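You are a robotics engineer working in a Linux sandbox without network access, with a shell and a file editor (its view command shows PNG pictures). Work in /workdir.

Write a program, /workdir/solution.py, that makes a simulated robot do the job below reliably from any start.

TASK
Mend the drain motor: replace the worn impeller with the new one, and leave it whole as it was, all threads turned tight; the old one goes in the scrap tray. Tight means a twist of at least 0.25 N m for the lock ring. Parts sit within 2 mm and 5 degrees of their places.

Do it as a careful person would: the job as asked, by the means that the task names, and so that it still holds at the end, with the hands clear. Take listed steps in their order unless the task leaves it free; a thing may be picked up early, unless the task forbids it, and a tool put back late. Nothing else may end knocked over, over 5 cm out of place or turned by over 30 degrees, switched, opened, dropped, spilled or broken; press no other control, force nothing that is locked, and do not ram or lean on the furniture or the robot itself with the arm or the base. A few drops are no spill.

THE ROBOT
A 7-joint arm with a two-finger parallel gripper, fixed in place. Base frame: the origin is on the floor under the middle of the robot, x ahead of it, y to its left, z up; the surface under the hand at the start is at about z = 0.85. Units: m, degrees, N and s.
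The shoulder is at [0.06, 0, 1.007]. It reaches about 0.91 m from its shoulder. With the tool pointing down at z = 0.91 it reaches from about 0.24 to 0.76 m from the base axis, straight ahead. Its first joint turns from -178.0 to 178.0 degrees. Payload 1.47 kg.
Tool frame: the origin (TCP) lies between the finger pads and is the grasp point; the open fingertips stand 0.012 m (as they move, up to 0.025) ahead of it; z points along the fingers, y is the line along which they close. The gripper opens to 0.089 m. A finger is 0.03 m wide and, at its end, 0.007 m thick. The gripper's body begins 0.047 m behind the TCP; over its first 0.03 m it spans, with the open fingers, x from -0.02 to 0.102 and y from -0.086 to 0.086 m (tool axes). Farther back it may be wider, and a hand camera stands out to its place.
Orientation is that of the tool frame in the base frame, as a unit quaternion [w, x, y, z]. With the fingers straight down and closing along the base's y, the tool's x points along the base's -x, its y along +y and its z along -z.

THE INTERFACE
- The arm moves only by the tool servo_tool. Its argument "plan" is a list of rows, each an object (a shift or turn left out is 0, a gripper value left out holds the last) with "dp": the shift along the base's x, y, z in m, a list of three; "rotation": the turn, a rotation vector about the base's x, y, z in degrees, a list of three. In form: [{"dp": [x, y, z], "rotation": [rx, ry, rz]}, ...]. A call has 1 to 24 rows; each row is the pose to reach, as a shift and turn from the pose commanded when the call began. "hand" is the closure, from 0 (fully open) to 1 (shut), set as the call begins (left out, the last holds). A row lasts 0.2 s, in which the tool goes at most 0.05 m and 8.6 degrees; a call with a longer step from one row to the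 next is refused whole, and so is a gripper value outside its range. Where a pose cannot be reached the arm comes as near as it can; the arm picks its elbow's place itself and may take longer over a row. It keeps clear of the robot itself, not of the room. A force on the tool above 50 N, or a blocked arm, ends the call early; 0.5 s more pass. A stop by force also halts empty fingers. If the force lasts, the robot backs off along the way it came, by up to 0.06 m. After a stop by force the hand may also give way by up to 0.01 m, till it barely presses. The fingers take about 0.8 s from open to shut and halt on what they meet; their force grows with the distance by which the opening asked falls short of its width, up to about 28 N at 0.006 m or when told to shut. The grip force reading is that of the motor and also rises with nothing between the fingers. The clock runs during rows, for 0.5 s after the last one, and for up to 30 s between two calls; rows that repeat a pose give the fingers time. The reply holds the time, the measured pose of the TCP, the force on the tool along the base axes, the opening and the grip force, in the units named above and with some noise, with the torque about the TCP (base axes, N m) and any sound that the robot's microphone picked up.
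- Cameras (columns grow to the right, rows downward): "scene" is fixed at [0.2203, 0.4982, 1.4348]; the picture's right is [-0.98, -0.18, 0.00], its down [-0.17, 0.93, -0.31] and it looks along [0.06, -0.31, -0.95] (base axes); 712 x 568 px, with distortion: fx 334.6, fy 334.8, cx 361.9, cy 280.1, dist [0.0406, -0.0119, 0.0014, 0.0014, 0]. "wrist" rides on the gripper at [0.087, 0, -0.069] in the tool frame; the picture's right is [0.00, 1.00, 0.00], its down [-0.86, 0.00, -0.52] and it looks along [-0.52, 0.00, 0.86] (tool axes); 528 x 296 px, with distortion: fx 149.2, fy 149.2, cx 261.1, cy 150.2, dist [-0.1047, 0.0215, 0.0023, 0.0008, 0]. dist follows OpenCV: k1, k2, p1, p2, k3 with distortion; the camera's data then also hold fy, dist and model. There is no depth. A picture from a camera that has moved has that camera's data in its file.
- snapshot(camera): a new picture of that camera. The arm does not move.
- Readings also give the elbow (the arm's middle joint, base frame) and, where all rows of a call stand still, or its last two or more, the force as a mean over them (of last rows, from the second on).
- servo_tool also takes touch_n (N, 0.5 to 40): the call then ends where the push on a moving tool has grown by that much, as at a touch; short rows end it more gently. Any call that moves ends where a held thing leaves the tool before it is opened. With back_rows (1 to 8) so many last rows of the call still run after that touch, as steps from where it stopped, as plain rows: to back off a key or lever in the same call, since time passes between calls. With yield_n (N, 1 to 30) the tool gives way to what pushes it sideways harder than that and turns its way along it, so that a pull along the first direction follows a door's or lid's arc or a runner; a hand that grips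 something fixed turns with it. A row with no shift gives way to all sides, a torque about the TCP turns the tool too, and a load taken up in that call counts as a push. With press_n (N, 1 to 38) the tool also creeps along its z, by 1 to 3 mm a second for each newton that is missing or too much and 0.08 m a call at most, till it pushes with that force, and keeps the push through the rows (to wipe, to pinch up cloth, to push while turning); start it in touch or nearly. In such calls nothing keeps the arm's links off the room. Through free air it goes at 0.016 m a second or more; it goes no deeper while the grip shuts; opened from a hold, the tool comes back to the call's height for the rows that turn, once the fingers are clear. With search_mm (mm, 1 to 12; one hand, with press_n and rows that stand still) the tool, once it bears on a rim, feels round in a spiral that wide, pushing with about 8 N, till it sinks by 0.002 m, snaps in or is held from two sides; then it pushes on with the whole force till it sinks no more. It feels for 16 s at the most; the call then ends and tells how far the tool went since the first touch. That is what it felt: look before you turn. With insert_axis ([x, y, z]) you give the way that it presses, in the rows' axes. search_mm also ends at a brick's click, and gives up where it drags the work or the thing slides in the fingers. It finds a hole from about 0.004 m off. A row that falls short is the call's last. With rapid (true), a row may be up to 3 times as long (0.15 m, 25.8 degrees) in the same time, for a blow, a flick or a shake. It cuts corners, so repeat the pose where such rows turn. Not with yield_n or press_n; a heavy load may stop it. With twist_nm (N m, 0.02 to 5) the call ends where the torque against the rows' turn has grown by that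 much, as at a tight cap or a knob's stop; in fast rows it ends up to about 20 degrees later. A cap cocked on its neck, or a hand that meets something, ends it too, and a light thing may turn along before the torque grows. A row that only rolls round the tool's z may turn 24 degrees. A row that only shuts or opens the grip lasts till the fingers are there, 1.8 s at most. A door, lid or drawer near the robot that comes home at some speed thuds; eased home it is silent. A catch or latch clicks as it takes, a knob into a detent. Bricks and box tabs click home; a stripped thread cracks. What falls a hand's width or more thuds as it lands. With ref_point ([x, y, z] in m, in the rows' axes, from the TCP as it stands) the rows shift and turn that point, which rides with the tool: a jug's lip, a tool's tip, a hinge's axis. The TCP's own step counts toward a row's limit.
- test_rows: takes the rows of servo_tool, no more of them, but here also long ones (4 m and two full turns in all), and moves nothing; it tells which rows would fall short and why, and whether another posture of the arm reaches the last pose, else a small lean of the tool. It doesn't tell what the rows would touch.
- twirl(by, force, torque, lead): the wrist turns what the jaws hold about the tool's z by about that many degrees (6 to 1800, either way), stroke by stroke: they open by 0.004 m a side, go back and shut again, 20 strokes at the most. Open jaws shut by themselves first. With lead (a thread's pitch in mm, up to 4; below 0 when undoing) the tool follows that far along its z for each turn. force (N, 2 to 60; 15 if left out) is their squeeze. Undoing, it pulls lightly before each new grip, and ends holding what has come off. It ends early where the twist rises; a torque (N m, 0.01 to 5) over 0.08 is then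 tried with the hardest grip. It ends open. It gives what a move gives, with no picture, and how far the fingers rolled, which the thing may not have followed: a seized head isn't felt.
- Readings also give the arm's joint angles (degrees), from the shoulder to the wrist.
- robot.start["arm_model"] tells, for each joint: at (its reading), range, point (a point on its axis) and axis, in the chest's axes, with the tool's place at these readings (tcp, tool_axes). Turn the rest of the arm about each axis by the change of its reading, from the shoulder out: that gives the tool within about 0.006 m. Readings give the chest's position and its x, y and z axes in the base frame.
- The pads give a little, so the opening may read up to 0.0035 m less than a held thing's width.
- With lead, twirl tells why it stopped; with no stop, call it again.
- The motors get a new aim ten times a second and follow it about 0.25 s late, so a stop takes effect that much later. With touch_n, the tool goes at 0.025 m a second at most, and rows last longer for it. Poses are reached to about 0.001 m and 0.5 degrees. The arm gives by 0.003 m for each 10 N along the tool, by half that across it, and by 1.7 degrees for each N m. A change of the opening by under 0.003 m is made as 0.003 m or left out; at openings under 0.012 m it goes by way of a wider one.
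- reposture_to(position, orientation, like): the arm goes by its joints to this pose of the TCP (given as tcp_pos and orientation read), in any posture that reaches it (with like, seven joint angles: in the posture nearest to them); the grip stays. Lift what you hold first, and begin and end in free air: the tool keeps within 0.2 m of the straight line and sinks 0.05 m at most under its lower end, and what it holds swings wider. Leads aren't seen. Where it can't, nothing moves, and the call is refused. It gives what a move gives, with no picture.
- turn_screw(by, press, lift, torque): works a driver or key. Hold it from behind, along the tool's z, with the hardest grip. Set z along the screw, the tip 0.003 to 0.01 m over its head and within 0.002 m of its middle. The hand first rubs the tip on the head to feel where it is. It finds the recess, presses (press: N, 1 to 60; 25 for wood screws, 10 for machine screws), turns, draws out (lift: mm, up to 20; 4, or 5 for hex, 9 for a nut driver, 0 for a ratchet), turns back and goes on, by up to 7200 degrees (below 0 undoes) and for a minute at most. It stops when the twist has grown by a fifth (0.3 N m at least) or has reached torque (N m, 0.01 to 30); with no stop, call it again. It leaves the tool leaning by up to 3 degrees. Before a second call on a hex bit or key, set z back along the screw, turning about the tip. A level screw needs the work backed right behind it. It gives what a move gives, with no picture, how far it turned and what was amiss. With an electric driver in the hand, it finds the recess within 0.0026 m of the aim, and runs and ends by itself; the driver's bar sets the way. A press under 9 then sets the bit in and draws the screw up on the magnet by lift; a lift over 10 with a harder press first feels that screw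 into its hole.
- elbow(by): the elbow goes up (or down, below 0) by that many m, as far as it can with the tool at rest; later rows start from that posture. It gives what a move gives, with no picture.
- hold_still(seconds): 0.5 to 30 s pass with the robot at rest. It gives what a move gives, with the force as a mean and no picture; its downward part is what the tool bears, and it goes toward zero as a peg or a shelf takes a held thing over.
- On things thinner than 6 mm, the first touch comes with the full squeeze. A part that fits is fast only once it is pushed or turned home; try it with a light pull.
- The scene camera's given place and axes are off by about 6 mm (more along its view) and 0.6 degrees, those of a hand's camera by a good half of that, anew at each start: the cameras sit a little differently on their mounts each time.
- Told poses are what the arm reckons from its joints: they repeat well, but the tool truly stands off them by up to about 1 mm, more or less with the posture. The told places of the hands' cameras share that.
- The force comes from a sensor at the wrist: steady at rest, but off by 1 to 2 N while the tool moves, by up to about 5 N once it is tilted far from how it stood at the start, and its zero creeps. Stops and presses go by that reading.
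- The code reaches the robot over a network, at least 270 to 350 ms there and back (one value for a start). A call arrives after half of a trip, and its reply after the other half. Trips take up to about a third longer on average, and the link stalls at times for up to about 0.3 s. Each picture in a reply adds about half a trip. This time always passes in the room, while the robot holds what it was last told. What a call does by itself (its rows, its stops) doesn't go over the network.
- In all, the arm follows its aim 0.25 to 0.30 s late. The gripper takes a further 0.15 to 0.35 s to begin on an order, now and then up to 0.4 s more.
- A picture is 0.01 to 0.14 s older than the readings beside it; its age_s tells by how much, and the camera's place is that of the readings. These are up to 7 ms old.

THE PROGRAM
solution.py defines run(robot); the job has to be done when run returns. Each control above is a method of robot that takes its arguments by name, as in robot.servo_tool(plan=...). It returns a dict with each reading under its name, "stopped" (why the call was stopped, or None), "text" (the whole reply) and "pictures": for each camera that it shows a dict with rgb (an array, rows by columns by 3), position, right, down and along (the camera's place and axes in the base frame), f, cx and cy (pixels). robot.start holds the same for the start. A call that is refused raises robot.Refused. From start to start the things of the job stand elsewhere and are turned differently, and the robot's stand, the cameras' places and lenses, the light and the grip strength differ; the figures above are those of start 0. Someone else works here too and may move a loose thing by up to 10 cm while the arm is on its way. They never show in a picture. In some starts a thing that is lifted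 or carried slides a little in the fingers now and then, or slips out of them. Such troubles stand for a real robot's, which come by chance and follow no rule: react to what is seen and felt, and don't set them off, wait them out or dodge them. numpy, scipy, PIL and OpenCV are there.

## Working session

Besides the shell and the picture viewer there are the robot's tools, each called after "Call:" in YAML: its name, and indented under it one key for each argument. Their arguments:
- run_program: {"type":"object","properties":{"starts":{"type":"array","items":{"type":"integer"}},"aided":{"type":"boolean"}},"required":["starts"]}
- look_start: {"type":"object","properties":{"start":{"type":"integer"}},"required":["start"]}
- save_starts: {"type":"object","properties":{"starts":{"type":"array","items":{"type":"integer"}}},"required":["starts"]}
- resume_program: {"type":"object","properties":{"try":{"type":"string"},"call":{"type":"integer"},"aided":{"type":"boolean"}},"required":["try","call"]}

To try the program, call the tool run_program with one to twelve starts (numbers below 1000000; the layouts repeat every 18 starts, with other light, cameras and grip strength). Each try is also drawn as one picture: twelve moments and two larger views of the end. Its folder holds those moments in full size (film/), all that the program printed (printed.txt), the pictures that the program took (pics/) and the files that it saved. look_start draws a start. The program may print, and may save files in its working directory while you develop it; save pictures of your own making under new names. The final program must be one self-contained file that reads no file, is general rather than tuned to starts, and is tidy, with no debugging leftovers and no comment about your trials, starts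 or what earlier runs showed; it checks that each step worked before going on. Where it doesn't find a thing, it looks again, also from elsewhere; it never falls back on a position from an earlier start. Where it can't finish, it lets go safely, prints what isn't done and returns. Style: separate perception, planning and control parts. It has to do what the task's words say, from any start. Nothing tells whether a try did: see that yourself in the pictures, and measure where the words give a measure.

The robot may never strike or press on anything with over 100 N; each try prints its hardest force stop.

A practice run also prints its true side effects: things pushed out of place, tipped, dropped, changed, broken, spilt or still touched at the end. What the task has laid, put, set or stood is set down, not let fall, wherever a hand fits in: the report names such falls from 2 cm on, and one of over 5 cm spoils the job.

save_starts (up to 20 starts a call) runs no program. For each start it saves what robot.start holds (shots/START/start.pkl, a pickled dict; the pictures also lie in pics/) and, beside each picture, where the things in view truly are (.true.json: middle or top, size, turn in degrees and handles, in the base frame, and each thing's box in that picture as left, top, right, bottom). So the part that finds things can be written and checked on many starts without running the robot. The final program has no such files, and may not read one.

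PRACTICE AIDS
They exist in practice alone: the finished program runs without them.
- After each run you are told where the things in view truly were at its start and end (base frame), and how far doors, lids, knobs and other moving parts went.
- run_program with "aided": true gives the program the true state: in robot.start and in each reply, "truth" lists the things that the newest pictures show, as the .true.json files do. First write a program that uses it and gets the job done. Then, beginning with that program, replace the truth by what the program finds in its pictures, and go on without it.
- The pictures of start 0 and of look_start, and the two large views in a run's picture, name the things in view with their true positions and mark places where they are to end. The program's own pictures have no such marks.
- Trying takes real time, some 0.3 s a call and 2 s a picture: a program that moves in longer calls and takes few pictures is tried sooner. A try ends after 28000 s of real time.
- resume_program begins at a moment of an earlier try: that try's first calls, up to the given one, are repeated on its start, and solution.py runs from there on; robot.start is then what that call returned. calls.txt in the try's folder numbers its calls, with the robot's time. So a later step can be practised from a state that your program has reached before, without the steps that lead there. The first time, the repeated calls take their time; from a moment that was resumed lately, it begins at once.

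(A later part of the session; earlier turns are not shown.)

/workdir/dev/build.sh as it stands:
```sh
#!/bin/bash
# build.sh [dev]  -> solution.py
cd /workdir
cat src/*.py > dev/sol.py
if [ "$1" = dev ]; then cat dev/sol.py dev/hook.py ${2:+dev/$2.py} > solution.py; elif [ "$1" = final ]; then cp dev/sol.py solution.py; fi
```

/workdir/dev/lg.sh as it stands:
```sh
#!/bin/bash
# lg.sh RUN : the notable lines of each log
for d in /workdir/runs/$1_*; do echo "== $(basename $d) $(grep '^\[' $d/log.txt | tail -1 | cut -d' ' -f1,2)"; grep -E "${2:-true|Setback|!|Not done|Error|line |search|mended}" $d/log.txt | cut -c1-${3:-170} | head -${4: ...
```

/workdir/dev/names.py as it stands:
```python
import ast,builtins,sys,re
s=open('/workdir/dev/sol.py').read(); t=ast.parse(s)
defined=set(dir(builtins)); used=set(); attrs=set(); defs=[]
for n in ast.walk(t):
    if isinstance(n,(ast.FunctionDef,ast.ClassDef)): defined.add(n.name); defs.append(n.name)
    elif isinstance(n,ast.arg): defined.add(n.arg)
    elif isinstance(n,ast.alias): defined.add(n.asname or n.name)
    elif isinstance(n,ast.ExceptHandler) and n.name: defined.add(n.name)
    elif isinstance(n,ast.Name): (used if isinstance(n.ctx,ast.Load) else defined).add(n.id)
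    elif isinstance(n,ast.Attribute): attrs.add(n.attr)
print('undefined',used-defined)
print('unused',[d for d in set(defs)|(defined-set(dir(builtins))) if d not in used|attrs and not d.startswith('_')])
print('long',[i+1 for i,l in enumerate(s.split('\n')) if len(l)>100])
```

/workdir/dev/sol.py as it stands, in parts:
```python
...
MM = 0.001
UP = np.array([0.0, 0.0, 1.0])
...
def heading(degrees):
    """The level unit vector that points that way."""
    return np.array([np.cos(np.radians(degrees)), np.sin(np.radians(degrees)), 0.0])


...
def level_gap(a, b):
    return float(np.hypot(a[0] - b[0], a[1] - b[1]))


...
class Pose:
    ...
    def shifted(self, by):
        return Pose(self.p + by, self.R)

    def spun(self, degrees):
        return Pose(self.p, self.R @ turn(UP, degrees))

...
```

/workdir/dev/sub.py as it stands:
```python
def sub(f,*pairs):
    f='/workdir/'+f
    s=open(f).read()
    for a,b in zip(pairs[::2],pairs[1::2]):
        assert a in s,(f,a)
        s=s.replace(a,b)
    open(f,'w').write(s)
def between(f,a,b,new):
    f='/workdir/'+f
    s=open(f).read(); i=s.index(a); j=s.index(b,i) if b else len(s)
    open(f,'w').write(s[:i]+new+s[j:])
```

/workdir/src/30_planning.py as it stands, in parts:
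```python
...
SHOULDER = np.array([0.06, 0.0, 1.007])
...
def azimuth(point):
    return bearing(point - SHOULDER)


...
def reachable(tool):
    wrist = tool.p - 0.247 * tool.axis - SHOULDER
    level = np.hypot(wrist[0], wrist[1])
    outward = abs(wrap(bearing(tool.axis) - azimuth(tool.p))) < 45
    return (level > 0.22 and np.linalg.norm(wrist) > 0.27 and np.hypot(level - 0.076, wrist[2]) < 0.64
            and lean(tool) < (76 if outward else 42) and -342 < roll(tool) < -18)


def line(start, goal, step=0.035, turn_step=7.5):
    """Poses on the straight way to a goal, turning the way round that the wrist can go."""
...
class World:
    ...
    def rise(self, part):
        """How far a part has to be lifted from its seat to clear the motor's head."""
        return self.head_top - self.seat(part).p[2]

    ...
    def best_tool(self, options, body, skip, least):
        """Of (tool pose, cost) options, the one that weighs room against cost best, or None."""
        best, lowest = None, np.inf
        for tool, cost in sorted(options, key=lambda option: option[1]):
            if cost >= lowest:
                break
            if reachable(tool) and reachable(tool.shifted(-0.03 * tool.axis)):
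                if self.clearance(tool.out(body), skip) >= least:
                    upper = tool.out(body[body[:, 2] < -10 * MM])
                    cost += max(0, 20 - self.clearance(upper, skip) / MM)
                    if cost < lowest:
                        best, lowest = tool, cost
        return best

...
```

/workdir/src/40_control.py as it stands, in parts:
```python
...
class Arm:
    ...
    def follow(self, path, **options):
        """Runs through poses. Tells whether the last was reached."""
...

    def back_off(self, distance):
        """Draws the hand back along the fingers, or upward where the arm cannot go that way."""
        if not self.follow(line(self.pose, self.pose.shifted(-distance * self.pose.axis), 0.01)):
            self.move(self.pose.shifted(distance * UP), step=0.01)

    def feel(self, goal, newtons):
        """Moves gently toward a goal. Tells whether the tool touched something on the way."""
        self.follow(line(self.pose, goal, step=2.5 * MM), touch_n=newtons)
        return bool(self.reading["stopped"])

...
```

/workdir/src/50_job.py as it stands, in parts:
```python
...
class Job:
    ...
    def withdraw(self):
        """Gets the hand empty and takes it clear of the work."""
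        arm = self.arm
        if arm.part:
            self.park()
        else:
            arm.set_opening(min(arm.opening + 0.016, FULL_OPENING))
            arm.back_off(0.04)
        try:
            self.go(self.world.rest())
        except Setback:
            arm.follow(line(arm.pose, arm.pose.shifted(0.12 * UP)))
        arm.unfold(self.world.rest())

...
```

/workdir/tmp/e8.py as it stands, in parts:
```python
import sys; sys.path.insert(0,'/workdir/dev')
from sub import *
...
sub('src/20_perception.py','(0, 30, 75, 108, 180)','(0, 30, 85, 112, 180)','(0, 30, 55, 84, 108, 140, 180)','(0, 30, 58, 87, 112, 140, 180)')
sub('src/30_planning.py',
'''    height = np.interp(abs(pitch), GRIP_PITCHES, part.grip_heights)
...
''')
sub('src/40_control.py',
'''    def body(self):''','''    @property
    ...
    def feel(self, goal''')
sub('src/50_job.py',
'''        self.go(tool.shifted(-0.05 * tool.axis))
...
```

Call:
run_program:
  starts: [9,1,13,14,6]
  aided: true

```text
start 9: the program ran to its end; ended at 564 s after 212 calls; force stops 0; side effects: none; picture: runs/025_start9/film.png
truly, at the start (base frame, m): drain motor body middle [0.324, 0.372, 0.901], turned -59.0 degrees; new impeller middle [0.289, 0.496, 0.876], turned -131.0 degrees; pump cover middle [0.324, 0.372, 0.952], turned -59.0 degrees; lock ring middle [0.324, 0.372, 0.935], turned -59.0 degrees; scrap top [0.479, 0.236, 0.865], turned -45.0 degrees; scrap tray middle [0.479, 0.236, 0.872], turned -45.0 degrees; button press lever middle [0.597, 0.454, 1.142], turned to -0.0 degrees (shut 0.0, open 45.0); button blank middle [0.629, 0.021, 0.859], turned -45.0 degrees; belt buckle middle [0.668, 0.046, 0.857], turned -45.0 degrees; button blank middle [0.658, -0.007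, 0.859], turned -45.0 degrees
truly, at the end (base frame, m): drain motor body middle [0.324, 0.372, 0.901], turned -59.0 degrees; new impeller middle [0.324, 0.372, 0.938], turned 2.0 degrees; pump cover middle [0.192, 0.3, 0.871], turned -59.0 degrees; lock ring middle [0.191, 0.48, 0.869], turned 124.0 degrees; worn impeller middle [0.481, 0.236, 0.88], turned -47.0 degrees; scrap top [0.479, 0.236, 0.865], turned -45.0 degrees; drain motor board middle [0.315, 0.4, 0.855], turned -45.0 degrees; leaflet middle [0.33, 0.613, 0.997], turned -45.0 degrees; scrap tray middle [0.479, 0.236, 0.872], turned -45.0 degrees; press ram middle [0.58, 0.481, 0.998], slid to -0.0 (shut 0.0, open 0.052); button press lever middle [0.597, 0.454, 1.142], turned to -0.0 degrees (shut 0.0, open 45.0); sealer arm middle [0.374, 0.692, 1.021], turned to -28.0 degrees (shut -28.0, open 0.0); laundry brush middle [0.021, 0.629, 0.871], turned -35.0 degrees; ultrasonic timer middle [0.723, 0.278, 0.896], turned to 0.0 degrees (shut 0.0, open 270.0)
truly, parts that move: button press lever turns from 0 (shut) to 45 (open) degrees: -0 at the start, -0 to -0 on the way, -0 at the end; press ram slides from 0 (shut) to 52 (open) mm: -0 at the start, -0 to -0 on the way, -0 at the end; sealer arm turns from -28 (shut) to 0 (open) degrees: -28 at the start, -28 to -28 on the way, -28 at the end; ultrasonic timer turns from 0 (shut) to 270 (open) degrees: 0 at the start, 0 to 0 on the way, 0 at the end; till key 1 slides from 0 (shut) to 3 (open) mm: -0 at the start, -0 to -0 on the way, -0 at the end
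impeller fitted

start 1: the program ran to its end; ended at 705 s after 255 calls; force stops 0; side effects: none; picture: runs/025_start1/film.png
truly, at the start (base frame, m): drain motor body middle [0.423, 0.233, 0.901], turned -44.0 degrees; new impeller middle [0.357, 0.333, 0.876], turned 161.0 degrees; pump cover middle [0.423, 0.233, 0.952], turned -44.0 degrees; lock ring middle [0.423, 0.233, 0.935], turned -44.0 degrees; scrap top [0.573, 0.124, 0.865], turned -45.0 degrees; scrap tray middle [0.573, 0.124, 0.872], turned -45.0 degrees; button blank middle [0.735, -0.085, 0.859], turned -45.0 degrees
truly, at the end (base frame, m): drain motor body middle [0.423, 0.233, 0.901], turned -43.0 degrees; new impeller middle [0.424, 0.234, 0.938], turned 136.0 degrees; pump cover middle [0.338, 0.112, 0.871], turned -42.0 degrees; lock ring middle [0.424, 0.054, 0.858], turned 153.0 degrees; worn impeller middle [0.576, 0.123, 0.88], turned -42.0 degrees; scrap top [0.573, 0.124, 0.865], turned -45.0 degrees; drain motor board middle [0.408, 0.287, 0.855], turned -45.0 degrees; scrap tray middle [0.573, 0.124, 0.872], turned -45.0 degrees; leaflet middle [0.436, 0.507, 0.997], turned -45.0 degrees; press ram middle [0.686, 0.375, 0.998], slid to -0.0 (shut 0.0, open 0.052); button press lever middle [0.703, 0.348, 1.142], turned to -0.0 degrees (shut 0.0, open 45.0); ultrasonic timer middle [0.829, 0.172, 0.896], turned to 0.0 degrees (shut 0.0, open 270.0); laundry brush middle [0.127, 0.523, 0.871], turned -35.0 degrees
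truly, parts that move: button press lever turns from 0 (shut) to 45 (open) degrees: -0 at the start, -0 to -0 on the way, -0 at the end; press ram slides from 0 (shut) to 52 (open) mm: -0 at the start, -0 to -0 on the way, -0 at the end; ultrasonic timer turns from 0 (shut) to 270 (open) degrees: 0 at the start, 0 to 0 on the way, 0 at the end
impeller fitted

start 13: the program ran to its end; ended at 517 s after 202 calls; force stops 0; side effects: none; picture: runs/025_start13/film.png
truly, at the start (base frame, m): drain motor body middle [0.457, 0.458, 0.901], turned -67.0 degrees; new impeller middle [0.633, 0.357, 0.876], turned 107.0 degrees; pump cover middle [0.457, 0.458, 0.952], turned -67.0 degrees; lock ring middle [0.457, 0.458, 0.935], turned -67.0 degrees; scrap top [0.65, 0.267, 0.865], turned -45.0 degrees; drain motor board middle [0.487, 0.433, 0.855], turned -45.0 degrees; leaflet middle [0.507, 0.648, 0.997], turned -45.0 degrees
truly, at the end (base frame, m): drain motor body middle [0.456, 0.458, 0.901], turned -67.0 degrees; new impeller middle [0.459, 0.525, 0.886], turned -88.0 degrees; pump cover middle [0.349, 0.351, 0.871], turned -71.0 degrees; lock ring middle [0.432, 0.267, 0.858], turned 129.0 degrees; worn impeller middle [0.65, 0.268, 0.88], turned -70.0 degrees; scrap top [0.65, 0.267, 0.865], turned -45.0 degrees; leaflet middle [0.507, 0.648, 0.997], turned -45.0 degrees; drain motor board middle [0.487, 0.433, 0.855], turned -45.0 degrees; press ram middle [0.757, 0.516, 0.998], slid to -0.0 (shut 0.0, open 0.052); laundry brush middle [0.198, 0.665, 0.871], turned -35.0 degrees; button press lever middle [0.774, 0.489, 1.142], turned to -0.0 degrees (shut 0.0, open 45.0); scrap tray middle [0.65, 0.267, 0.872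], turned -45.0 degrees; printer switch middle [0.341, 0.95, 0.965], turned to -0.0 degrees (shut 0.0, open 50.0)
truly, parts that move: press ram slides from 0 (shut) to 52 (open) mm: -0 at the start, -0 to -0 on the way, -0 at the end; button press lever turns from 0 (shut) to 45 (open) degrees: -0 at the start, -0 to -0 on the way, -0 at the end; ultrasonic timer turns from 0 (shut) to 270 (open) degrees: 0 at the start, 0 to 0 on the way, 0 at the end; laundry scale tare button slides from 0 (shut) to 2 (open) mm: -0 at the start, -0 to -0 on the way, -0 at the end; printer switch turns from 0 (shut) to 50 (open) degrees: -0 at the start, -0 to -0 on the way, -0 at the end
Not done: fit the new impeller; fit the pump cover; fit and tighten the lock ring; check that the worn impeller is still in the tray; move the hand clear.

start 14: the program ran to its end; ended at 573 s after 212 calls; force stops 0; side effects: none; picture: runs/025_start14/film.png
truly, at the start (base frame, m): drain motor body middle [0.323, 0.345, 0.901], turned -37.0 degrees; new impeller middle [0.471, 0.277, 0.876], turned -120.0 degrees; pump cover middle [0.323, 0.345, 0.952], turned -37.0 degrees; lock ring middle [0.323, 0.345, 0.935], turned -37.0 degrees; scrap top [0.511, 0.188, 0.865], turned 133.0 degrees; scrap tray middle [0.511, 0.188, 0.872], turned 133.0 degrees; drain motor board middle [0.338, 0.355, 0.855], turned -46.0 degrees
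truly, at the end (base frame, m): drain motor body middle [0.323, 0.345, 0.901], turned -37.0 degrees; new impeller middle [0.323, 0.346, 0.938], turned -35.0 degrees; pump cover middle [0.19, 0.273, 0.871], turned -40.0 degrees; lock ring middle [0.214, 0.442, 0.869], turned 150.0 degrees; worn impeller middle [0.512, 0.188, 0.88], turned -41.0 degrees; scrap top [0.511, 0.188, 0.865], turned 133.0 degrees; drain motor board middle [0.338, 0.355, 0.855], turned -46.0 degrees; leaflet middle [0.365, 0.578, 0.997], turned -45.0 degrees; scrap tray middle [0.511, 0.188, 0.872], turned 133.0 degrees; press ram middle [0.615, 0.446, 0.998], slid to -0.0 (shut 0.0, open 0.052); sealer arm middle [0.41, 0.657, 1.021], turned to -28.0 degrees (shut -28.0, open 0.0); button press lever middle [0.632, 0.419, 1.142], turned to -0.0 degrees (shut 0.0, open 45.0); laundry brush middle [0.056, 0.594, 0.871], turned -35.0 degrees
truly, parts that move: button press lever turns from 0 (shut) to 45 (open) degrees: -0 at the start, -0 to -0 on the way, -0 at the end; press ram slides from 0 (shut) to 52 (open) mm: -0 at the start, -0 to -0 on the way, -0 at the end; sealer arm turns from -28 (shut) to 0 (open) degrees: -28 at the start, -28 to -28 on the way, -28 at the end; ultrasonic timer turns from 0 (shut) to 270 (open) degrees: 0 at the start, 0 to 0 on the way, 0 at the end
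impeller fitted

start 6: the program ran to its end; ended at 562 s after 210 calls; force stops 0; side effects: none; picture: runs/025_start6/film.png
truly, at the start (base frame, m): drain motor body middle [0.381, 0.378, 0.901], turned -66.0 degrees; new impeller middle [0.472, 0.286, 0.876], turned 59.0 degrees; pump cover middle [0.381, 0.378, 0.952], turned -66.0 degrees; lock ring middle [0.381, 0.378, 0.935], turned -66.0 degrees; scrap top [0.534, 0.23, 0.865], turned -47.0 degrees; drain motor board middle [0.374, 0.398, 0.855], turned -47.0 degrees; leaflet middle [0.436, 0.648, 0.997], turned -45.0 degrees; laundry brush middle [0.127, 0.665, 0.871], turned -35.0 degrees; sealer arm middle [0.48, 0.727, 1.021], turned to -28.0 degrees (shut -28.0, open 0.0); scrap tray middle [0.534, 0.23, 0.872], turned -47.0 degrees; sealer heat dial middle [0.517, 0.644, 0.886], turned to 0.0 degrees (shut 0.0, open 240.0)
truly, at the end (base frame, m): drain motor body middle [0.381, 0.378, 0.901], turned -66.0 degrees; new impeller middle [0.381, 0.378, 0.938], turned 54.0 degrees; pump cover middle [0.25, 0.305, 0.871], turned -71.0 degrees; lock ring middle [0.285, 0.486, 0.869], turned 130.0 degrees; worn impeller middle [0.535, 0.23, 0.88], turned -89.0 degrees; scrap top [0.534, 0.23, 0.865], turned -47.0 degrees; drain motor board middle [0.374, 0.398, 0.855], turned -47.0 degrees; scrap tray middle [0.534, 0.23, 0.872], turned -47.0 degrees; leaflet middle [0.436, 0.648, 0.997], turned -45.0 degrees; sealer heat dial middle [0.517, 0.644, 0.886], turned to 0.0 degrees (shut 0.0, open 240.0); press ram middle [0.686, 0.516, 0.998], slid to -0.0 (shut 0.0, open 0.052); sealer arm middle [0.48, 0.727, 1.021], turned to -28.0 degrees (shut -28.0, open 0.0);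 button press lever middle [0.703, 0.489, 1.142], turned to -0.0 degrees (shut 0.0, open 45.0); laundry brush middle [0.127, 0.665, 0.871], turned -35.0 degrees
truly, parts that move: sealer arm turns from -28 (shut) to 0 (open) degrees: -28 at the start, -28 to -28 on the way, -28 at the end; sealer heat dial turns from 0 (shut) to 240 (open) degrees: 0 at the start, 0 to 0 on the way, 0 at the end; button press lever turns from 0 (shut) to 45 (open) degrees: -0 at the start, -0 to -0 on the way, -0 at the end; press ram slides from 0 (shut) to 52 (open) mm: -0 at the start, -0 to -0 on the way, -0 at the end; ultrasonic timer turns from 0 (shut) to 270 (open) degrees: 0 at the start, 0 to 0 on the way, 0 at the end; till key 1 slides from 0 (shut) to 3 (open) mm: -0 at the start, -0 to -0 on the way, -0 at the end
impeller fitted
```

```bash
cd /workdir && dev/lg.sh 025 'Setback|!|Not done|Error|line |search|mended|push_out|tilt [0-9]+/[1-9]|true moved|sits' 125 22
```

```text
== 025_start1 [704s v55]
   ! tipped new impeller
Setback: tipped.
[424s v36] locate ['new impeller'] new impel [-0.8 -0.1 -0.4] tilt 115/115 j[40, -5, 12, 128, 1, 57, -66]
   ! wedged [ 59.7 -47.8   8. ]
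Setback: wedged.
   true moved new impeller [  45. -208.  -11.] tilt 114 v 38
[547s v43] locate ['new impeller'] new impel [-0.   0.1 -0.7] tilt 114/114 j[19, -24, 4, 147, 2, 57, -66]
[570s v43] push_out ['new impeller']  j[8, -25, 12, 147, 6, 57, -14]
Setback: there was no room to grip the new impeller.
   true moved new impeller [ 19. -34.   0.] tilt 114 v 44
[598s v46] locate ['new impeller'] new impel [-0.4  0.7 -0.9] tilt 116/114 j[4, -23, 12, 147, 6, 55, 5]
   sits new impeller True [-0.08  0.18 -0.26] 1.2 0.72
== 025_start13 [510s v39]
   ! tipped new impeller
Setback: tipped.
[429s v38] locate ['new impeller'] new impel [-0.5 -1.6 -0.8] tilt 113/114 j[69, 29, -7, 84, 4, 68, -67]
   ! wedged [-57.79  27.48   8.  ]
Setback: wedged.
   ! short ['out of reach, approached as far as the arm can: row 4 (row 4: the arm is stretched; short by 0.004 m and 0.0 deg
   ! short ['out of reach, approached as far as the arm can: row 1 (row 1: the arm is stretched; short by 0.005 m and 0.0 deg
Setback: the arm did not get where it was sent.
   ! short ['out of reach, approached as far as the arm can: row 1 (row 1: the arm is stretched; short by 0.006 m and 0.0 deg
   ! short ['out of reach, approached as far as the arm can: row 1 (row 1: the arm is stretched; short by 0.006 m and 0.0 deg
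Setback: the arm did not get where it was sent.
   ! short ['out of reach, approached as far as the arm can: row 1 (row 1: the arm is stretched; short by 0.006 m and 0.0 deg
   ! short ['out of reach, approached as far as the arm can: row 1 (row 1: the arm is stretched; short by 0.007 m and 0.0 deg
Setback: the arm did not get where it was sent.
   ! short ['out of reach, approached as far as the arm can: row 1 (row 1: the arm is stretched; short by 0.007 m and 0.0 deg
   ! short ['out of reach, approached as far as the arm can: row 1 (row 1: the arm is stretched; short by 0.005 m and 0.0 deg
Setback: the arm did not get where it was sent.
   ! short ['out of reach, approached as far as the arm can: row 1 (row 1: the arm is stretched; short by 0.005 m and 0.0 deg
   ! short ['out of reach, approached as far as the arm can: row 1 (row 1: the arm is stretched; short by 0.005 m and 0.0 deg
Setback: the arm did not get where it was sent.
   ! short ['out of reach, approached as far as the arm can: row 1 (row 1: the arm is stretched; short by 0.006 m and 0.0 deg
   ! short ['out of reach, approached as far as the arm can: row 2 (row 2: the arm is stretched; short by 0.009 m and 0.0 deg
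== 025_start14 [572s v46]
   ! short ["out of reach, approached as far as the arm can: row 4 (row 4: the arm would meet the robot's body; short by 0.00
   ! tipped new impeller
Setback: tipped.
   ! short ["out of reach, approached as far as the arm can: row 1 (row 1: the arm would meet the robot's body; short by 0.00
[442s v37] locate ['new impeller'] new impel [-0.3  0.4 -0.1] tilt 90/91 j[63, -10, 24, 134, 5, 55, -69]
Setback: not wedged.
   sits new impeller True [-0.37  0.    0.01] 2.4 0.70
== 025_start6 [561s v43]
   ! tipped new impeller
Setback: tipped.
[417s v34] locate ['new impeller'] new impel [-0.4  0.8  1.4] tilt 113/115 j[36, 27, -30, 92, 15, 65, -74]
Setback: not wedged.
   sits new impeller True [-0.18 -0.11 -0.47] 2.2 0.72
== 025_start9 [563s v45]
   ! tipped new impeller
Setback: tipped.
[395s v34] locate ['new impeller'] new impel [-0.  -1.1 -0.4] tilt 109/114 j[41, 13, -30, 110, 8, 58, -70]
   ! wedged [56.32 47.97  8.  ]
Setback: wedged.
   true moved new impeller [-105.  262.   13.] tilt 0 v 36
   sits new impeller True [-0.22  0.07 -0.55] 1.1 0.68
```

```bash
cd /workdir && cat > tmp/e9.py <<'E'
import sys; sys.path.insert(0,'/workdir/dev')
from sub import *
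between('src/40_control.py','    def back_off(','    def feel(self, goal',
'''    def rise(self, height):
        """Goes up as far as it can, and meanwhile toward the middle of the arm's reach."""
        ease = np.clip(0.42 - level_gap(self.pose.p, SHOULDER), -height, height)
        goal = self.pose.shifted(height * UP + ease * heading(azimuth(self.pose.p)))
        self.follow(line(self.pose, goal, step=0.01))

    def back_off(self, distance):
        """Draws the hand back along the fingers, or upward where the arm cannot go that way."""
        if not self.follow(line(self.pose, self.pose.shifted(-distance * self.pose.axis), 0.01)):
            self.rise(distance)

''')
sub('src/50_job.py','arm.follow(line(arm.pose, arm.pose.shifted(0.12 * UP)))','arm.rise(0.12)')
sub('src/30_planning.py','reachable(tool.shifted(-0.03 * tool.axis))','reachable(tool.shifted(-0.05 * tool.axis))')
E
python tmp/e9.py; cat > dev/moves.py <<'E'

# practice only: falsifies the believed place of the motor or the tray now and then
_rng = np.random.default_rng(int(_time.time() * 1000) % 2**31)
def _false(name, what, chance):
    f = getattr(Job, name); left = [2]
    def g(self, *a):
        if left[0] and _rng.random() < chance and getattr(self.world, what):
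            left[0] -= 1
            pose = getattr(self.world, what); way = _rng.uniform(0.02, 0.08) * heading(_rng.uniform(0, 360))
            way -= max(0, way @ self.world.board.R[:, 1] - 0.02) * self.world.board.R[:, 1]
            setattr(self.world, what, pose.shifted(way).spun(_rng.uniform(-15, 15)))
            print('   ! false', what, name, way / MM)
        return f(self, *a)
    setattr(Job, name, g)
_false('measure_motor', 'motor', 0.25); _false('line_up', 'motor', 0.4); _false('scrap_worn', 'tray', 0.7)
E
dev/build.sh dev moves
```

```text
(no output)
```

Call:
run_program:
  starts: [4,8,15]
  aided: true

```text
start 4: the program ran to its end; ended at 686 s after 279 calls; force stops 0; side effects: none; picture: runs/026_start4/film.png
truly, at the start (base frame, m): drain motor body middle [0.4, 0.369, 0.901], turned -53.0 degrees; new impeller middle [0.512, 0.133, 0.876], turned -90.0 degrees; pump cover middle [0.4, 0.369, 0.952], turned -53.0 degrees; lock ring middle [0.4, 0.369, 0.935], turned -53.0 degrees; scrap top [0.612, 0.258, 0.865], turned -39.0 degrees; leaflet middle [0.471, 0.542, 0.997], turned -45.0 degrees; drain motor board middle [0.443, 0.326, 0.855], turned -43.0 degrees; laundry brush middle [0.162, 0.559, 0.871], turned -35.0 degrees; scrap tray middle [0.612, 0.258, 0.872], turned -39.0 degrees; button press lever middle [0.738, 0.383, 1.142], turned to -0.0 degrees (shut 0.0, open 45.0); press ram middle [0.721, 0.41, 0.998], slid to -0.0 (shut 0.0, open 0.052)
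truly, at the end (base frame, m): drain motor body middle [0.401, 0.37, 0.901], turned -53.0 degrees; pump cover middle [0.401, 0.369, 0.952], turned -102.0 degrees; lock ring middle [0.401, 0.37, 0.935], turned 2.0 degrees; worn impeller middle [0.6, 0.243, 0.88], turned -44.0 degrees; scrap top [0.613, 0.258, 0.865], turned -39.0 degrees; drain motor board middle [0.444, 0.326, 0.855], turned -43.0 degrees; leaflet middle [0.471, 0.542, 0.997], turned -45.0 degrees; scrap tray middle [0.613, 0.258, 0.872], turned -39.0 degrees; laundry brush middle [0.162, 0.559, 0.871], turned -35.0 degrees; button press lever middle [0.738, 0.383, 1.142], turned to -0.0 degrees (shut 0.0, open 45.0); press ram middle [0.721, 0.41, 0.998], slid to -0.0 (shut 0.0, open 0.052)
truly, parts that move: button press lever turns from 0 (shut) to 45 (open) degrees: -0 at the start, -0 to -0 on the way, -0 at the end; press ram slides from 0 (shut) to 52 (open) mm: -0 at the start, -0 to -0 on the way, -0 at the end; ultrasonic timer turns from 0 (shut) to 270 (open) degrees: 0 at the start, 0 to 0 on the way, 0 at the end; printer switch turns from 0 (shut) to 50 (open) degrees: -0 at the start, -0 to -0 on the way, -0 at the end; laundry scale tare button slides from 0 (shut) to 2 (open) mm: -0 at the start, -0 to -0 on the way, -0 at the end
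The drain motor is mended.

start 8: the program ran to its end; ended at 652 s after 264 calls; force stops 0; side effects: none; picture: runs/026_start8/film.png
truly, at the start (base frame, m): drain motor body middle [0.411, 0.403, 0.901], turned -50.0 degrees; new impeller middle [0.554, 0.355, 0.876], turned 15.0 degrees; pump cover middle [0.411, 0.403, 0.952], turned -50.0 degrees; lock ring middle [0.411, 0.403, 0.935], turned -50.0 degrees; scrap top [0.561, 0.253, 0.865], turned -46.0 degrees; scrap tray middle [0.561, 0.253, 0.872], turned -46.0 degrees; drain motor board middle [0.401, 0.422, 0.855], turned -46.0 degrees
truly, at the end (base frame, m): drain motor body middle [0.411, 0.403, 0.901], turned -50.0 degrees; pump cover middle [0.412, 0.403, 0.952], turned -50.0 degrees; lock ring middle [0.411, 0.403, 0.935], turned -5.0 degrees; worn impeller middle [0.562, 0.254, 0.88], turned -49.0 degrees; scrap top [0.561, 0.253, 0.865], turned -46.0 degrees; drain motor board middle [0.401, 0.422, 0.855], turned -46.0 degrees; scrap tray middle [0.561, 0.253, 0.872], turned -46.0 degrees; leaflet middle [0.436, 0.648, 0.997], turned -45.0 degrees; button press lever middle [0.703, 0.489, 1.142], turned to -0.0 degrees (shut 0.0, open 45.0)
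truly, parts that move: button press lever turns from 0 (shut) to 45 (open) degrees: -0 at the start, -0 to -0 on the way, -0 at the end; press ram slides from 0 (shut) to 52 (open) mm: -0 at the start, -0 to -0 on the way, -0 at the end; ultrasonic timer turns from 0 (shut) to 270 (open) degrees: 0 at the start, 0 to 0 on the way, 0 at the end
The drain motor is mended.

start 15: the program ran to its end; ended at 765 s after 309 calls; force stops 0; side effects: none; picture: runs/026_start15/film.png
truly, at the start (base frame, m): drain motor body middle [0.468, 0.459, 0.901], turned -37.0 degrees; new impeller middle [0.423, 0.35, 0.871], turned -35.0 degrees; pump cover middle [0.468, 0.459, 0.952], turned -37.0 degrees; lock ring middle [0.468, 0.459, 0.935], turned -37.0 degrees; scrap top [0.655, 0.271, 0.865], turned -45.0 degrees
truly, at the end (base frame, m): drain motor body middle [0.468, 0.46, 0.901], turned -37.0 degrees; pump cover middle [0.468, 0.461, 0.952], turned -40.0 degrees; lock ring middle [0.468, 0.46, 0.935], turned -8.0 degrees; worn impeller middle [0.655, 0.272, 0.88], turned -30.0 degrees; scrap top [0.655, 0.271, 0.865], turned -45.0 degrees; drain motor board middle [0.491, 0.435, 0.855], turned -45.0 degrees; scrap tray middle [0.655, 0.271, 0.872], turned -45.0 degrees; leaflet middle [0.506, 0.648, 0.997], turned -45.0 degrees
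truly, parts that move: sealer arm turns from -28 (shut) to 0 (open) degrees: -28 at the start, -28 to -28 on the way, -28 at the end; press ram slides from 0 (shut) to 52 (open) mm: -0 at the start, -0 to -0 on the way, -0 at the end; button press lever turns from 0 (shut) to 45 (open) degrees: -0 at the start, -0 to -0 on the way, -0 at the end; ultrasonic timer turns from 0 (shut) to 270 (open) degrees: 0 at the start, 0 to 0 on the way, 0 at the end; print key slides from 0 (shut) to 3 (open) mm: -0 at the start, -0 to -0 on the way, -0 at the end
The drain motor is mended.
```

```bash
cd /workdir && dev/lg.sh 026 'Setback|!|Not done|Error|line |search|mended|push_out|tilt [0-9]+/[1-9]|true moved' 150 22
```

```text
== 026_start15 [749s v66]
[74s v13] locate ['new impeller'] new impel [-0.  -0.4  1. ] tilt 27/27 j[46, 9, -3, 113, 1, 59, -66]
   ! false motor measure_motor [ 4.82 23.8   0.  ]
   ! false tray scrap_worn [-15.76  45.11   0.  ]
[358s v34] locate ['new impeller'] new impel [-0.3 -0.4  1.1] tilt 27/27 j[43, 9, 1, 113, 0, 58, -155]
Setback: the pump cover has slid in the fingers.
   ! false motor measure_motor [-42.15  -7.55   0.  ]
The drain motor is mended.
== 026_start4 [671s v61]
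   ! false motor measure_motor [-57.69 -53.19   0.  ]
   ! false tray scrap_worn [28.7   1.07  0.  ]
   ! false motor line_up [-28.9   44.23   0.  ]
   ! false motor measure_motor [ 42.02 -10.92   0.  ]
   true moved pump cover [-92.  -5.   0.] tilt 0 v 45
The drain motor is mended.
== 026_start8 [636s v50]
   ! false tray scrap_worn [-10.92  40.09   0.  ]
   ! false tray scrap_worn [28.15 -0.36  0.  ]
The drain motor is mended.
```

```bash
cd /workdir && cat dev/build.sh && python dev/names.py; wc -l src/*.py; ls runs | tail -20
```

```text
#!/bin/bash
# build.sh [dev]  -> solution.py
cd /workdir
cat src/*.py > dev/sol.py
if [ "$1" = dev ]; then cat dev/sol.py dev/hook.py ${2:+dev/$2.py} > solution.py; elif [ "$1" = final ]; then cp dev/sol.py solution.py; fi
undefined set()
unused []
long [428, 818, 824, 904, 962, 987, 1048, 1058, 1059, 1061, 1074]
  245 src/10_geometry.py
  107 src/15_things.py
  420 src/20_perception.py
  353 src/30_planning.py
  139 src/40_control.py
  484 src/50_job.py
 1748 total
022_start3
022_start5
022_start7
022_start9
023_start1
023_start5
023_start9
024_start1
024_start13
024_start14
024_start6
024_start9
025_start1
025_start13
025_start14
025_start6
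025_start9
026_start15
026_start4
026_start8
```

```bash
cd /workdir && cat src/00*.py src/10_geometry.py src/15_things.py 2>/dev/null
```

```text
"""Replaces the worn impeller of a drain motor.

The file has five parts: geometry (poses and the shapes of things), perception (finding
those shapes in pictures), planning (where the hand fits), control (moving and feeling)
and the job itself. Lengths are in metres and angles in degrees unless a name says otherwise.
"""
import itertools

import cv2
import numpy as np
from scipy.optimize import least_squares
from scipy.spatial.transform import Rotation

# ======================================================================================
# Geometry
# ======================================================================================

MM = 0.001
UP = np.array([0.0, 0.0, 1.0])


def unit(v):
    v = np.asarray(v, float)
    return v / np.maximum(np.linalg.norm(v, axis=-1, keepdims=True), 1e-12)


def heading(degrees):
    """The level unit vector that points that way."""
    return np.array([np.cos(np.radians(degrees)), np.sin(np.radians(degrees)), 0.0])


def bearing(v):
    return float(np.degrees(np.arctan2(v[1], v[0])))


def wrap(degrees, period=360.0):
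    return (degrees + period / 2) % period - period / 2


def turn(axis, degrees):
    return Rotation.from_rotvec(unit(axis) * degrees, degrees=True).as_matrix()


def angle_between(a, b):
    return float(np.degrees(np.arccos(np.clip(unit(a) @ unit(b), -1, 1))))


def swing(a, b):
    """The least rotation that takes direction a to direction b."""
    axis = np.cross(a, b)
    if np.linalg.norm(axis) < 1e-9:
        axis = np.cross(a, [1.0, 0.1, 0.0])
    return turn(axis, angle_between(a, b))


def level_gap(a, b):
    return float(np.hypot(a[0] - b[0], a[1] - b[1]))


def at_height(point, z):
    return np.array([point[0], point[1], z])


class Pose:
    """A position p and a rotation matrix R."""

    def __init__(self, p, R=None):
        self.p = np.array(p, float)
        self.R = np.eye(3) if R is None else np.array(R, float)

    def __matmul__(self, other):
        return Pose(self.out(other.p), self.R @ other.R)

    def inverse(self):
        return Pose(-self.p @ self.R, self.R.T)

    def out(self, points):
        return np.asarray(points) @ self.R.T + self.p

    def into(self, points):
        return (np.asarray(points) - self.p) @ self.R

    def shifted(self, by):
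        return Pose(self.p + by, self.R)

    def spun(self, degrees):
        return Pose(self.p, self.R @ turn(UP, degrees))

    def stood_at(self, z):
        return Pose(at_height(self.p, z), swing(self.axis, UP) @ self.R)

    def halfway_to(self, other):
        spin = Rotation.from_matrix(other.R @ self.R.T).as_rotvec()
        return Pose((self.p + other.p) / 2, Rotation.from_rotvec(spin / 2).as_matrix() @ self.R)

    def angle_to(self, other):
        return float(np.degrees(Rotation.from_matrix(other.R @ self.R.T).magnitude()))

    @property
    def axis(self):
        return self.R[:, 2]

    @property
    def tilt(self):
        return angle_between(self.axis, UP)


class Lathe:
    """A turned solid about z. Its section is a counter-clockwise list of (r, z) in mm;
    a third entry marks a corner that shows as an edge even where it is no outline."""

    def __init__(self, section, lift=0.0):
        self.section = np.array([corner[:2] for corner in section], float) * MM + [0, lift]
        self.marked = np.array([len(corner) > 2 for corner in section])
        low, high = self.section[:, 1].min(), self.section[:, 1].max()
        self.middle = np.array([0, 0, (low + high) / 2])
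        self.radius = np.hypot(self.section[:, 0].max(), (high - low) / 2)
        self.cell, self.low = 0.1 * MM, low - MM
        cells = np.round((self.section - [0, self.low]) / self.cell).astype(np.int32)
        self.filled = np.zeros((cells[:, 1].max() + 10, cells[:, 0].max() + 10), np.uint8)
        cv2.fillPoly(self.filled, [cells], 1)
        self.filled = cv2.erode(self.filled, np.ones((5, 5), np.uint8)) > 0

    def contains(self, points):
        col = (np.hypot(points[..., 0], points[..., 1]) / self.cell).astype(int)
        row = ((points[..., 2] - self.low) / self.cell).astype(int)
        rows, cols = self.filled.shape
        return self.filled[np.clip(row, 0, rows - 1), np.minimum(col, cols - 1)]

    def distance(self, points):
        offset = np.stack([np.hypot(points[..., 0], points[..., 1]), points[..., 2]], axis=-1)
        offset = offset[..., None, :] - self.section
        side = np.roll(self.section, -1, axis=0) - self.section
        share = np.clip((offset * side).sum(axis=-1) / (side * side).sum(axis=-1), 0, 1)
        gap = np.linalg.norm(offset - share[..., None] * side, axis=-1).min(axis=-1)
        return np.where(self.contains(points), -gap, gap)

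    def skin(self, spacing):
        """Points round each corner of the section."""
        a = np.linspace(0, 2 * np.pi, int(2 * np.pi * self.section[:, 0].max() / spacing) + 1)
        return np.vstack([np.c_[r * np.cos(a), r * np.sin(a), z + 0 * a] for r, z in self.section])

    def edges(self, eye, spacing):
        """Points and tangents of the lines that an eye would see as edges, if unhidden."""
        side = np.roll(self.section, -1, axis=0) - self.section
        normal = unit(np.c_[side[:, 1], -side[:, 0]])
        eye_r, eye_angle = np.hypot(eye[0], eye[1]), np.arctan2(eye[1], eye[0])
        points, tangents = [], []
        for k, (r, z) in enumerate(self.section):
            if r == 0:
                continue
            count = max(12, int(2 * np.pi * r / spacing))
            a = (np.arange(count) + 0.5) * 2 * np.pi / count
            faces = [n[0] * (eye_r * np.cos(a) - r) + n[1] * (eye[2] - z) > 0
                     for n in (normal[k - 1], normal[k])]
            convex = side[k - 1, 0] * side[k, 1] > side[k - 1, 1] * side[k, 0]
            shown = faces[0] | faces[1] if self.marked[k] else (faces[0] ^ faces[1]) & convex
            a = eye_angle + a[shown]
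            points.append(np.c_[r * np.cos(a), r * np.sin(a), np.full(len(a), z)])
            tangents.append(np.c_[-np.sin(a), np.cos(a), 0 * a])
            if normal[k, 0] < 0.2:
                continue
            graze = (r - normal[k, 1] * (eye[2] - z) / normal[k, 0]) / max(eye_r, 1e-6)
            count = int(np.linalg.norm(side[k]) / spacing)
            if abs(graze) < 1 and count:
                rz = self.section[k] + np.outer((np.arange(count) + 0.5) / count, side[k])
                for a in (eye_angle - np.arccos(graze), eye_angle + np.arccos(graze)):
                    spread = np.array([[np.cos(a), np.sin(a), 0], [0, 0, 1]])
                    points.append(rz @ spread)
                    tangents.append(np.tile(unit(side[k] @ spread), (count, 1)))
        return np.vstack(points), np.vstack(tangents)


class Box:
    """A block between two corners, given in mm."""

    def __init__(self, low, high):
        self.low, self.high = np.minimum(low, high) * MM, np.maximum(low, high) * MM
        self.middle, self.half = (self.low + self.high) / 2, (self.high - self.low) / 2
        self.radius = np.linalg.norm(self.half)

    def contains(self, points):
        return (np.abs(points - self.middle) < self.half - 0.2 * MM).all(axis=-1)

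    def edges(self, eye, spacing):
        points, tangents = [np.zeros((0, 3))], [np.zeros((0, 3))]
        for k in range(3):
            i, j = (k + 1) % 3, (k + 2) % 3
            count = int(self.half[k] / spacing)
            for si, sj in ((1, 1), (1, -1), (-1, 1), (-1, -1)):
                if ((si * (eye[i] - self.middle[i]) > self.half[i])
                        != (sj * (eye[j] - self.middle[j]) > self.half[j])):
                    line = np.zeros((count, 3))
                    line[:, i], line[:, j], line[:, k] = si, sj, np.linspace(-0.9, 0.9, count)
                    points.append(self.middle + line * self.half)
                    tangents.append(np.tile(np.eye(3)[k], (count, 1)))
        return np.vstack(points), np.vstack(tangents)

    def distance(self, points):
        beyond = np.abs(points - self.middle) - self.half
        return np.linalg.norm(np.maximum(beyond, 0), axis=-1) + np.minimum(beyond.max(axis=-1), 0)

    def skin(self, spacing):
        """Points all over its faces."""
        lines = [np.linspace(-1, 1, int(np.ceil(2 * h / spacing)) + 1) for h in self.half]
        grid = np.stack(np.meshgrid(*lines), axis=-1).reshape(-1, 3)
        return self.middle + grid[np.abs(grid).max(axis=1) == 1] * self.half


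def hidden_by(solid, points, eye):
    """Which points the solid hides from the eye; all are in the solid's frame."""
    way = unit(eye - points)
    nearest = ((solid.middle - points) * way).sum(axis=1)
    slack = solid.radius ** 2 - ((solid.middle - points) ** 2).sum(axis=1) + nearest ** 2
    chord = np.sqrt(np.maximum(slack, 0))
    crossing = (slack > 0) & (nearest + chord > MM)
    start, end = np.maximum(nearest - chord, 0.5 * MM)[crossing], (nearest + chord)[crossing]
    steps = start[:, None] + np.outer(end - start, np.linspace(0, 1, 60))
    hidden = np.zeros(len(points), bool)
    hidden[crossing] = solid.contains(
        points[crossing, None] + steps[..., None] * way[crossing, None]).any(axis=1)
    return hidden


class Shape:
    """The solids of one thing. The rough ones show no edges, they only hide others."""

    def __init__(self, solids, rough=()):
        self.solids, self.rough = list(solids), list(rough)
        self.skin = np.vstack([solid.skin(8 * MM) for solid in self.solids + self.rough])
        self.bounds = Box(self.skin.min(axis=0) / MM, self.skin.max(axis=0) / MM)

    def edges(self, pose, eye, spacing):
        """Points and tangents, in its own frame, of the edges that the eye sees."""
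        eye = pose.into(eye)
        points, tangents = map(np.vstack, zip(*(s.edges(eye, spacing) for s in self.solids)))
        for solid in self.solids + self.rough:
            shown = ~hidden_by(solid, points, eye)
            points, tangents = points[shown], tangents[shown]
        return points, tangents

    def resting(self, R, floor):
        """Its pose when turned by R, with its middle over a point of the floor that bears it."""
        middle = R @ self.bounds.middle
        return Pose(floor - at_height(middle, (self.skin @ R[2]).min()), R)


# The things of the job. Each has its origin in the middle of its foot.

RING_SECTION = [(24.4, 0), (28, 0.4), (28, 15.9, True), (16.8, 16.9, True), (17.6, 12), (24.4, 12)]
COVER_SECTION = [(17, 0), (19.5, 0), (19.5, 4.5), (23, 5), (23.65, 8.3), (16.5, 8.3), (12.3, 17.2),
                 (12.55, 42.6), (8.7, 42.6, True), (8.3, 17)]
IMPELLER_SECTION = [(3, 0, True), (17.1, 0.3), (17.1, 2.1), (6.7, 2.1), (6.95, 30.1, True),
                    (3, 31, True)]
VANES_SECTION = [(7.5, 2), (16, 2), (16, 11), (7.5, 11)]
VANE_SWEEP = 2
HUB_SECTION = [(3, 14), (6.8, 14), (6.95, 30.1, True), (3, 31, True)]
HOUSING_SECTION = [(0, 66.3), (23.95, 66.3), (23.9, 73.8), (0, 73.8)]
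BASE = Box((-70, -50, 0), (70, 50, 8))
PLATE = Box((-46, -29, 8), (46, 29, 10.5))
STACK = Box((-26, -26, 8), (26, 26, 33))
COIL = Box((24, -30.5, 8), (46.5, 30.5, 39))
TERMINALS = Box((46, -12, 14), (58, 12, 39))
SPOUT = Box((-54, -20, 43), (-15, -2, 61))
HEAD = Box((-24, -24, 50), (24, 24, 74))
BOARD = Box((-280, -95, -11), (280, 95, 0))
TRAY = Box((-40, -60, 0), (40, 60, 22))
TRAY_FLOOR = 4 * MM
TRAY_SOLIDS = [Box((-40, -60, 0), (40, 60, 4))] + [
    wall for side in (-1, 1) for wall in (Box((37 * side, -60, 0), (40 * side, 60, 22)),
                                          Box((-40, 57 * side, 0), (40, 60 * side, 22)))]
MOTOR_SOLIDS = [BASE, PLATE, STACK, COIL, TERMINALS, SPOUT,
                Lathe([(0, 8), (24, 8), (24, 74.5), (3, 74.5), (3, 79.5), (0, 79.5)])]
THREAD_PITCH, THREAD_LENGTH = 3 * MM, 8 * MM
THREAD_TURN = 360 * THREAD_LENGTH / THREAD_PITCH


class Grip:
    """A way to hold a part where it has this width. The pitch is the angle between the fingers
    and the part's axis; for each pitch, heights tells how far up the axis the fingertips go."""

    def __init__(self, width, heights):
        self.width, self.opening = width * MM, (width + 16) * MM
        self.pitches, self.heights = list(heights), np.array(list(heights.values())) * MM


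class Part:
    """A loose, round part. Its seat is its height on the motor, it looks the same again after
    a turn by period, and it can be set down at any of the tilts."""

    def __init__(self, name, colour, section, seat, period, tilts, grips, rough=()):
        self.name, self.colour, self.period, self.tilts = name, colour, period, tilts
        self.seat, self.grips = seat * MM, grips
        self.shape = Shape([Lathe(section)], [Lathe(extra) for extra in rough])
        self.seated = Lathe(section, self.seat)
        cloud = np.random.default_rng(0).uniform(-1, 1, (3000, 3)) * self.shape.bounds.half
        cloud += self.shape.bounds.middle
        self.body = cloud[self.shape.solids[0].contains(cloud)][:40]

    def grip(self, pitch=0):
        return next(grip for grip in self.grips if abs(pitch) < grip.pitches[-1] + 5)


def attitudes(tilts, step=20):
    """Rotations that tip an upright part by each of the tilts, toward all sides."""
    return [turn(heading(yaw), tilt) for tilt in tilts
            for yaw in range(0, 360 if tilt % 180 else 1, step)]


RING = Part("lock ring", "orange", RING_SECTION, seat=65.5, period=10, tilts=(0, 25, 90, 180),
            grips=[Grip(54.5, {0: 2, 30: 13, 60: 18, 120: 0, 150: 4, 180: 15})])
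COVER = Part("pump cover", "pale", COVER_SECTION, seat=70, period=360, tilts=(0, 35, 108),
             grips=[Grip(24.5, {0: 21, 30: 29, 60: 35, 180: 36})])
WORN, NEW = (Part(name, colour, IMPELLER_SECTION, seat=62, period=60, tilts=(0, 38, 115),
                  grips=[Grip(13.5, {0: 16.5, 30: 24, 40: 26}), Grip(33, {50: 10, 90: 9, 180: 7})],
                  rough=[VANES_SECTION])
             for name, colour in (("worn impeller", "brown"), ("new impeller", "white")))
PARTS = (WORN, NEW, COVER, RING)


def head_shape(parts):
    """The motor's round head as it looks with these parts on it."""
    if COVER in parts:
        return Shape([part.seated for part in (COVER, RING) if part in parts])
    return Shape([Lathe(HOUSING_SECTION)] + [Lathe(HUB_SECTION, part.seat) for part in parts])


def motor_shape(parts):
    neck = Lathe([(0, 33), (22, 33), (22, 65), (0, 65)])
    return Shape([BASE, COIL] + head_shape(parts).solids, [STACK, SPOUT, neck])


def finger_reach(opening):
    """How far the fingertips stand ahead of the TCP."""
    return float(np.interp(opening / MM, [0, 13, 25, 40, 56, 70, 89],
                           [24.7, 25.4, 25.4, 24.4, 22.2, 19.0, 12.4])) * MM


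def hand_boxes(opening):
    """The fingers, the gripper's body and the camera, in the tool frame."""
    tip, inner = finger_reach(opening) / MM, opening / MM / 2
    boxes = [Box((-20, -50, -77), (30, 50, -47))]
    for side in (-1, 1):
        for half, outer, near, far in ((15, 7, tip - 45, tip), (12, 13, tip - 45, tip - 12),
                                       (17, 18, tip - 55, tip - 38), (17, 42, -77, tip - 55)):
            boxes.append(Box((-half, side * inner, near), (half, side * (inner + outer), far)))
    return boxes


CAMERA_PLACE, CAMERA_AXIS = np.array([0.087, 0, -0.069]), unit([-0.5172, 0, 0.8558])
CAMERA_BODY = Box((30, -25, -100), (102, 25, -55))
WRIST_BODY = Lathe([(45, -80), (48, -130), (52, -180), (52, -230), (52, -280), (0, -280)][::-1])
```

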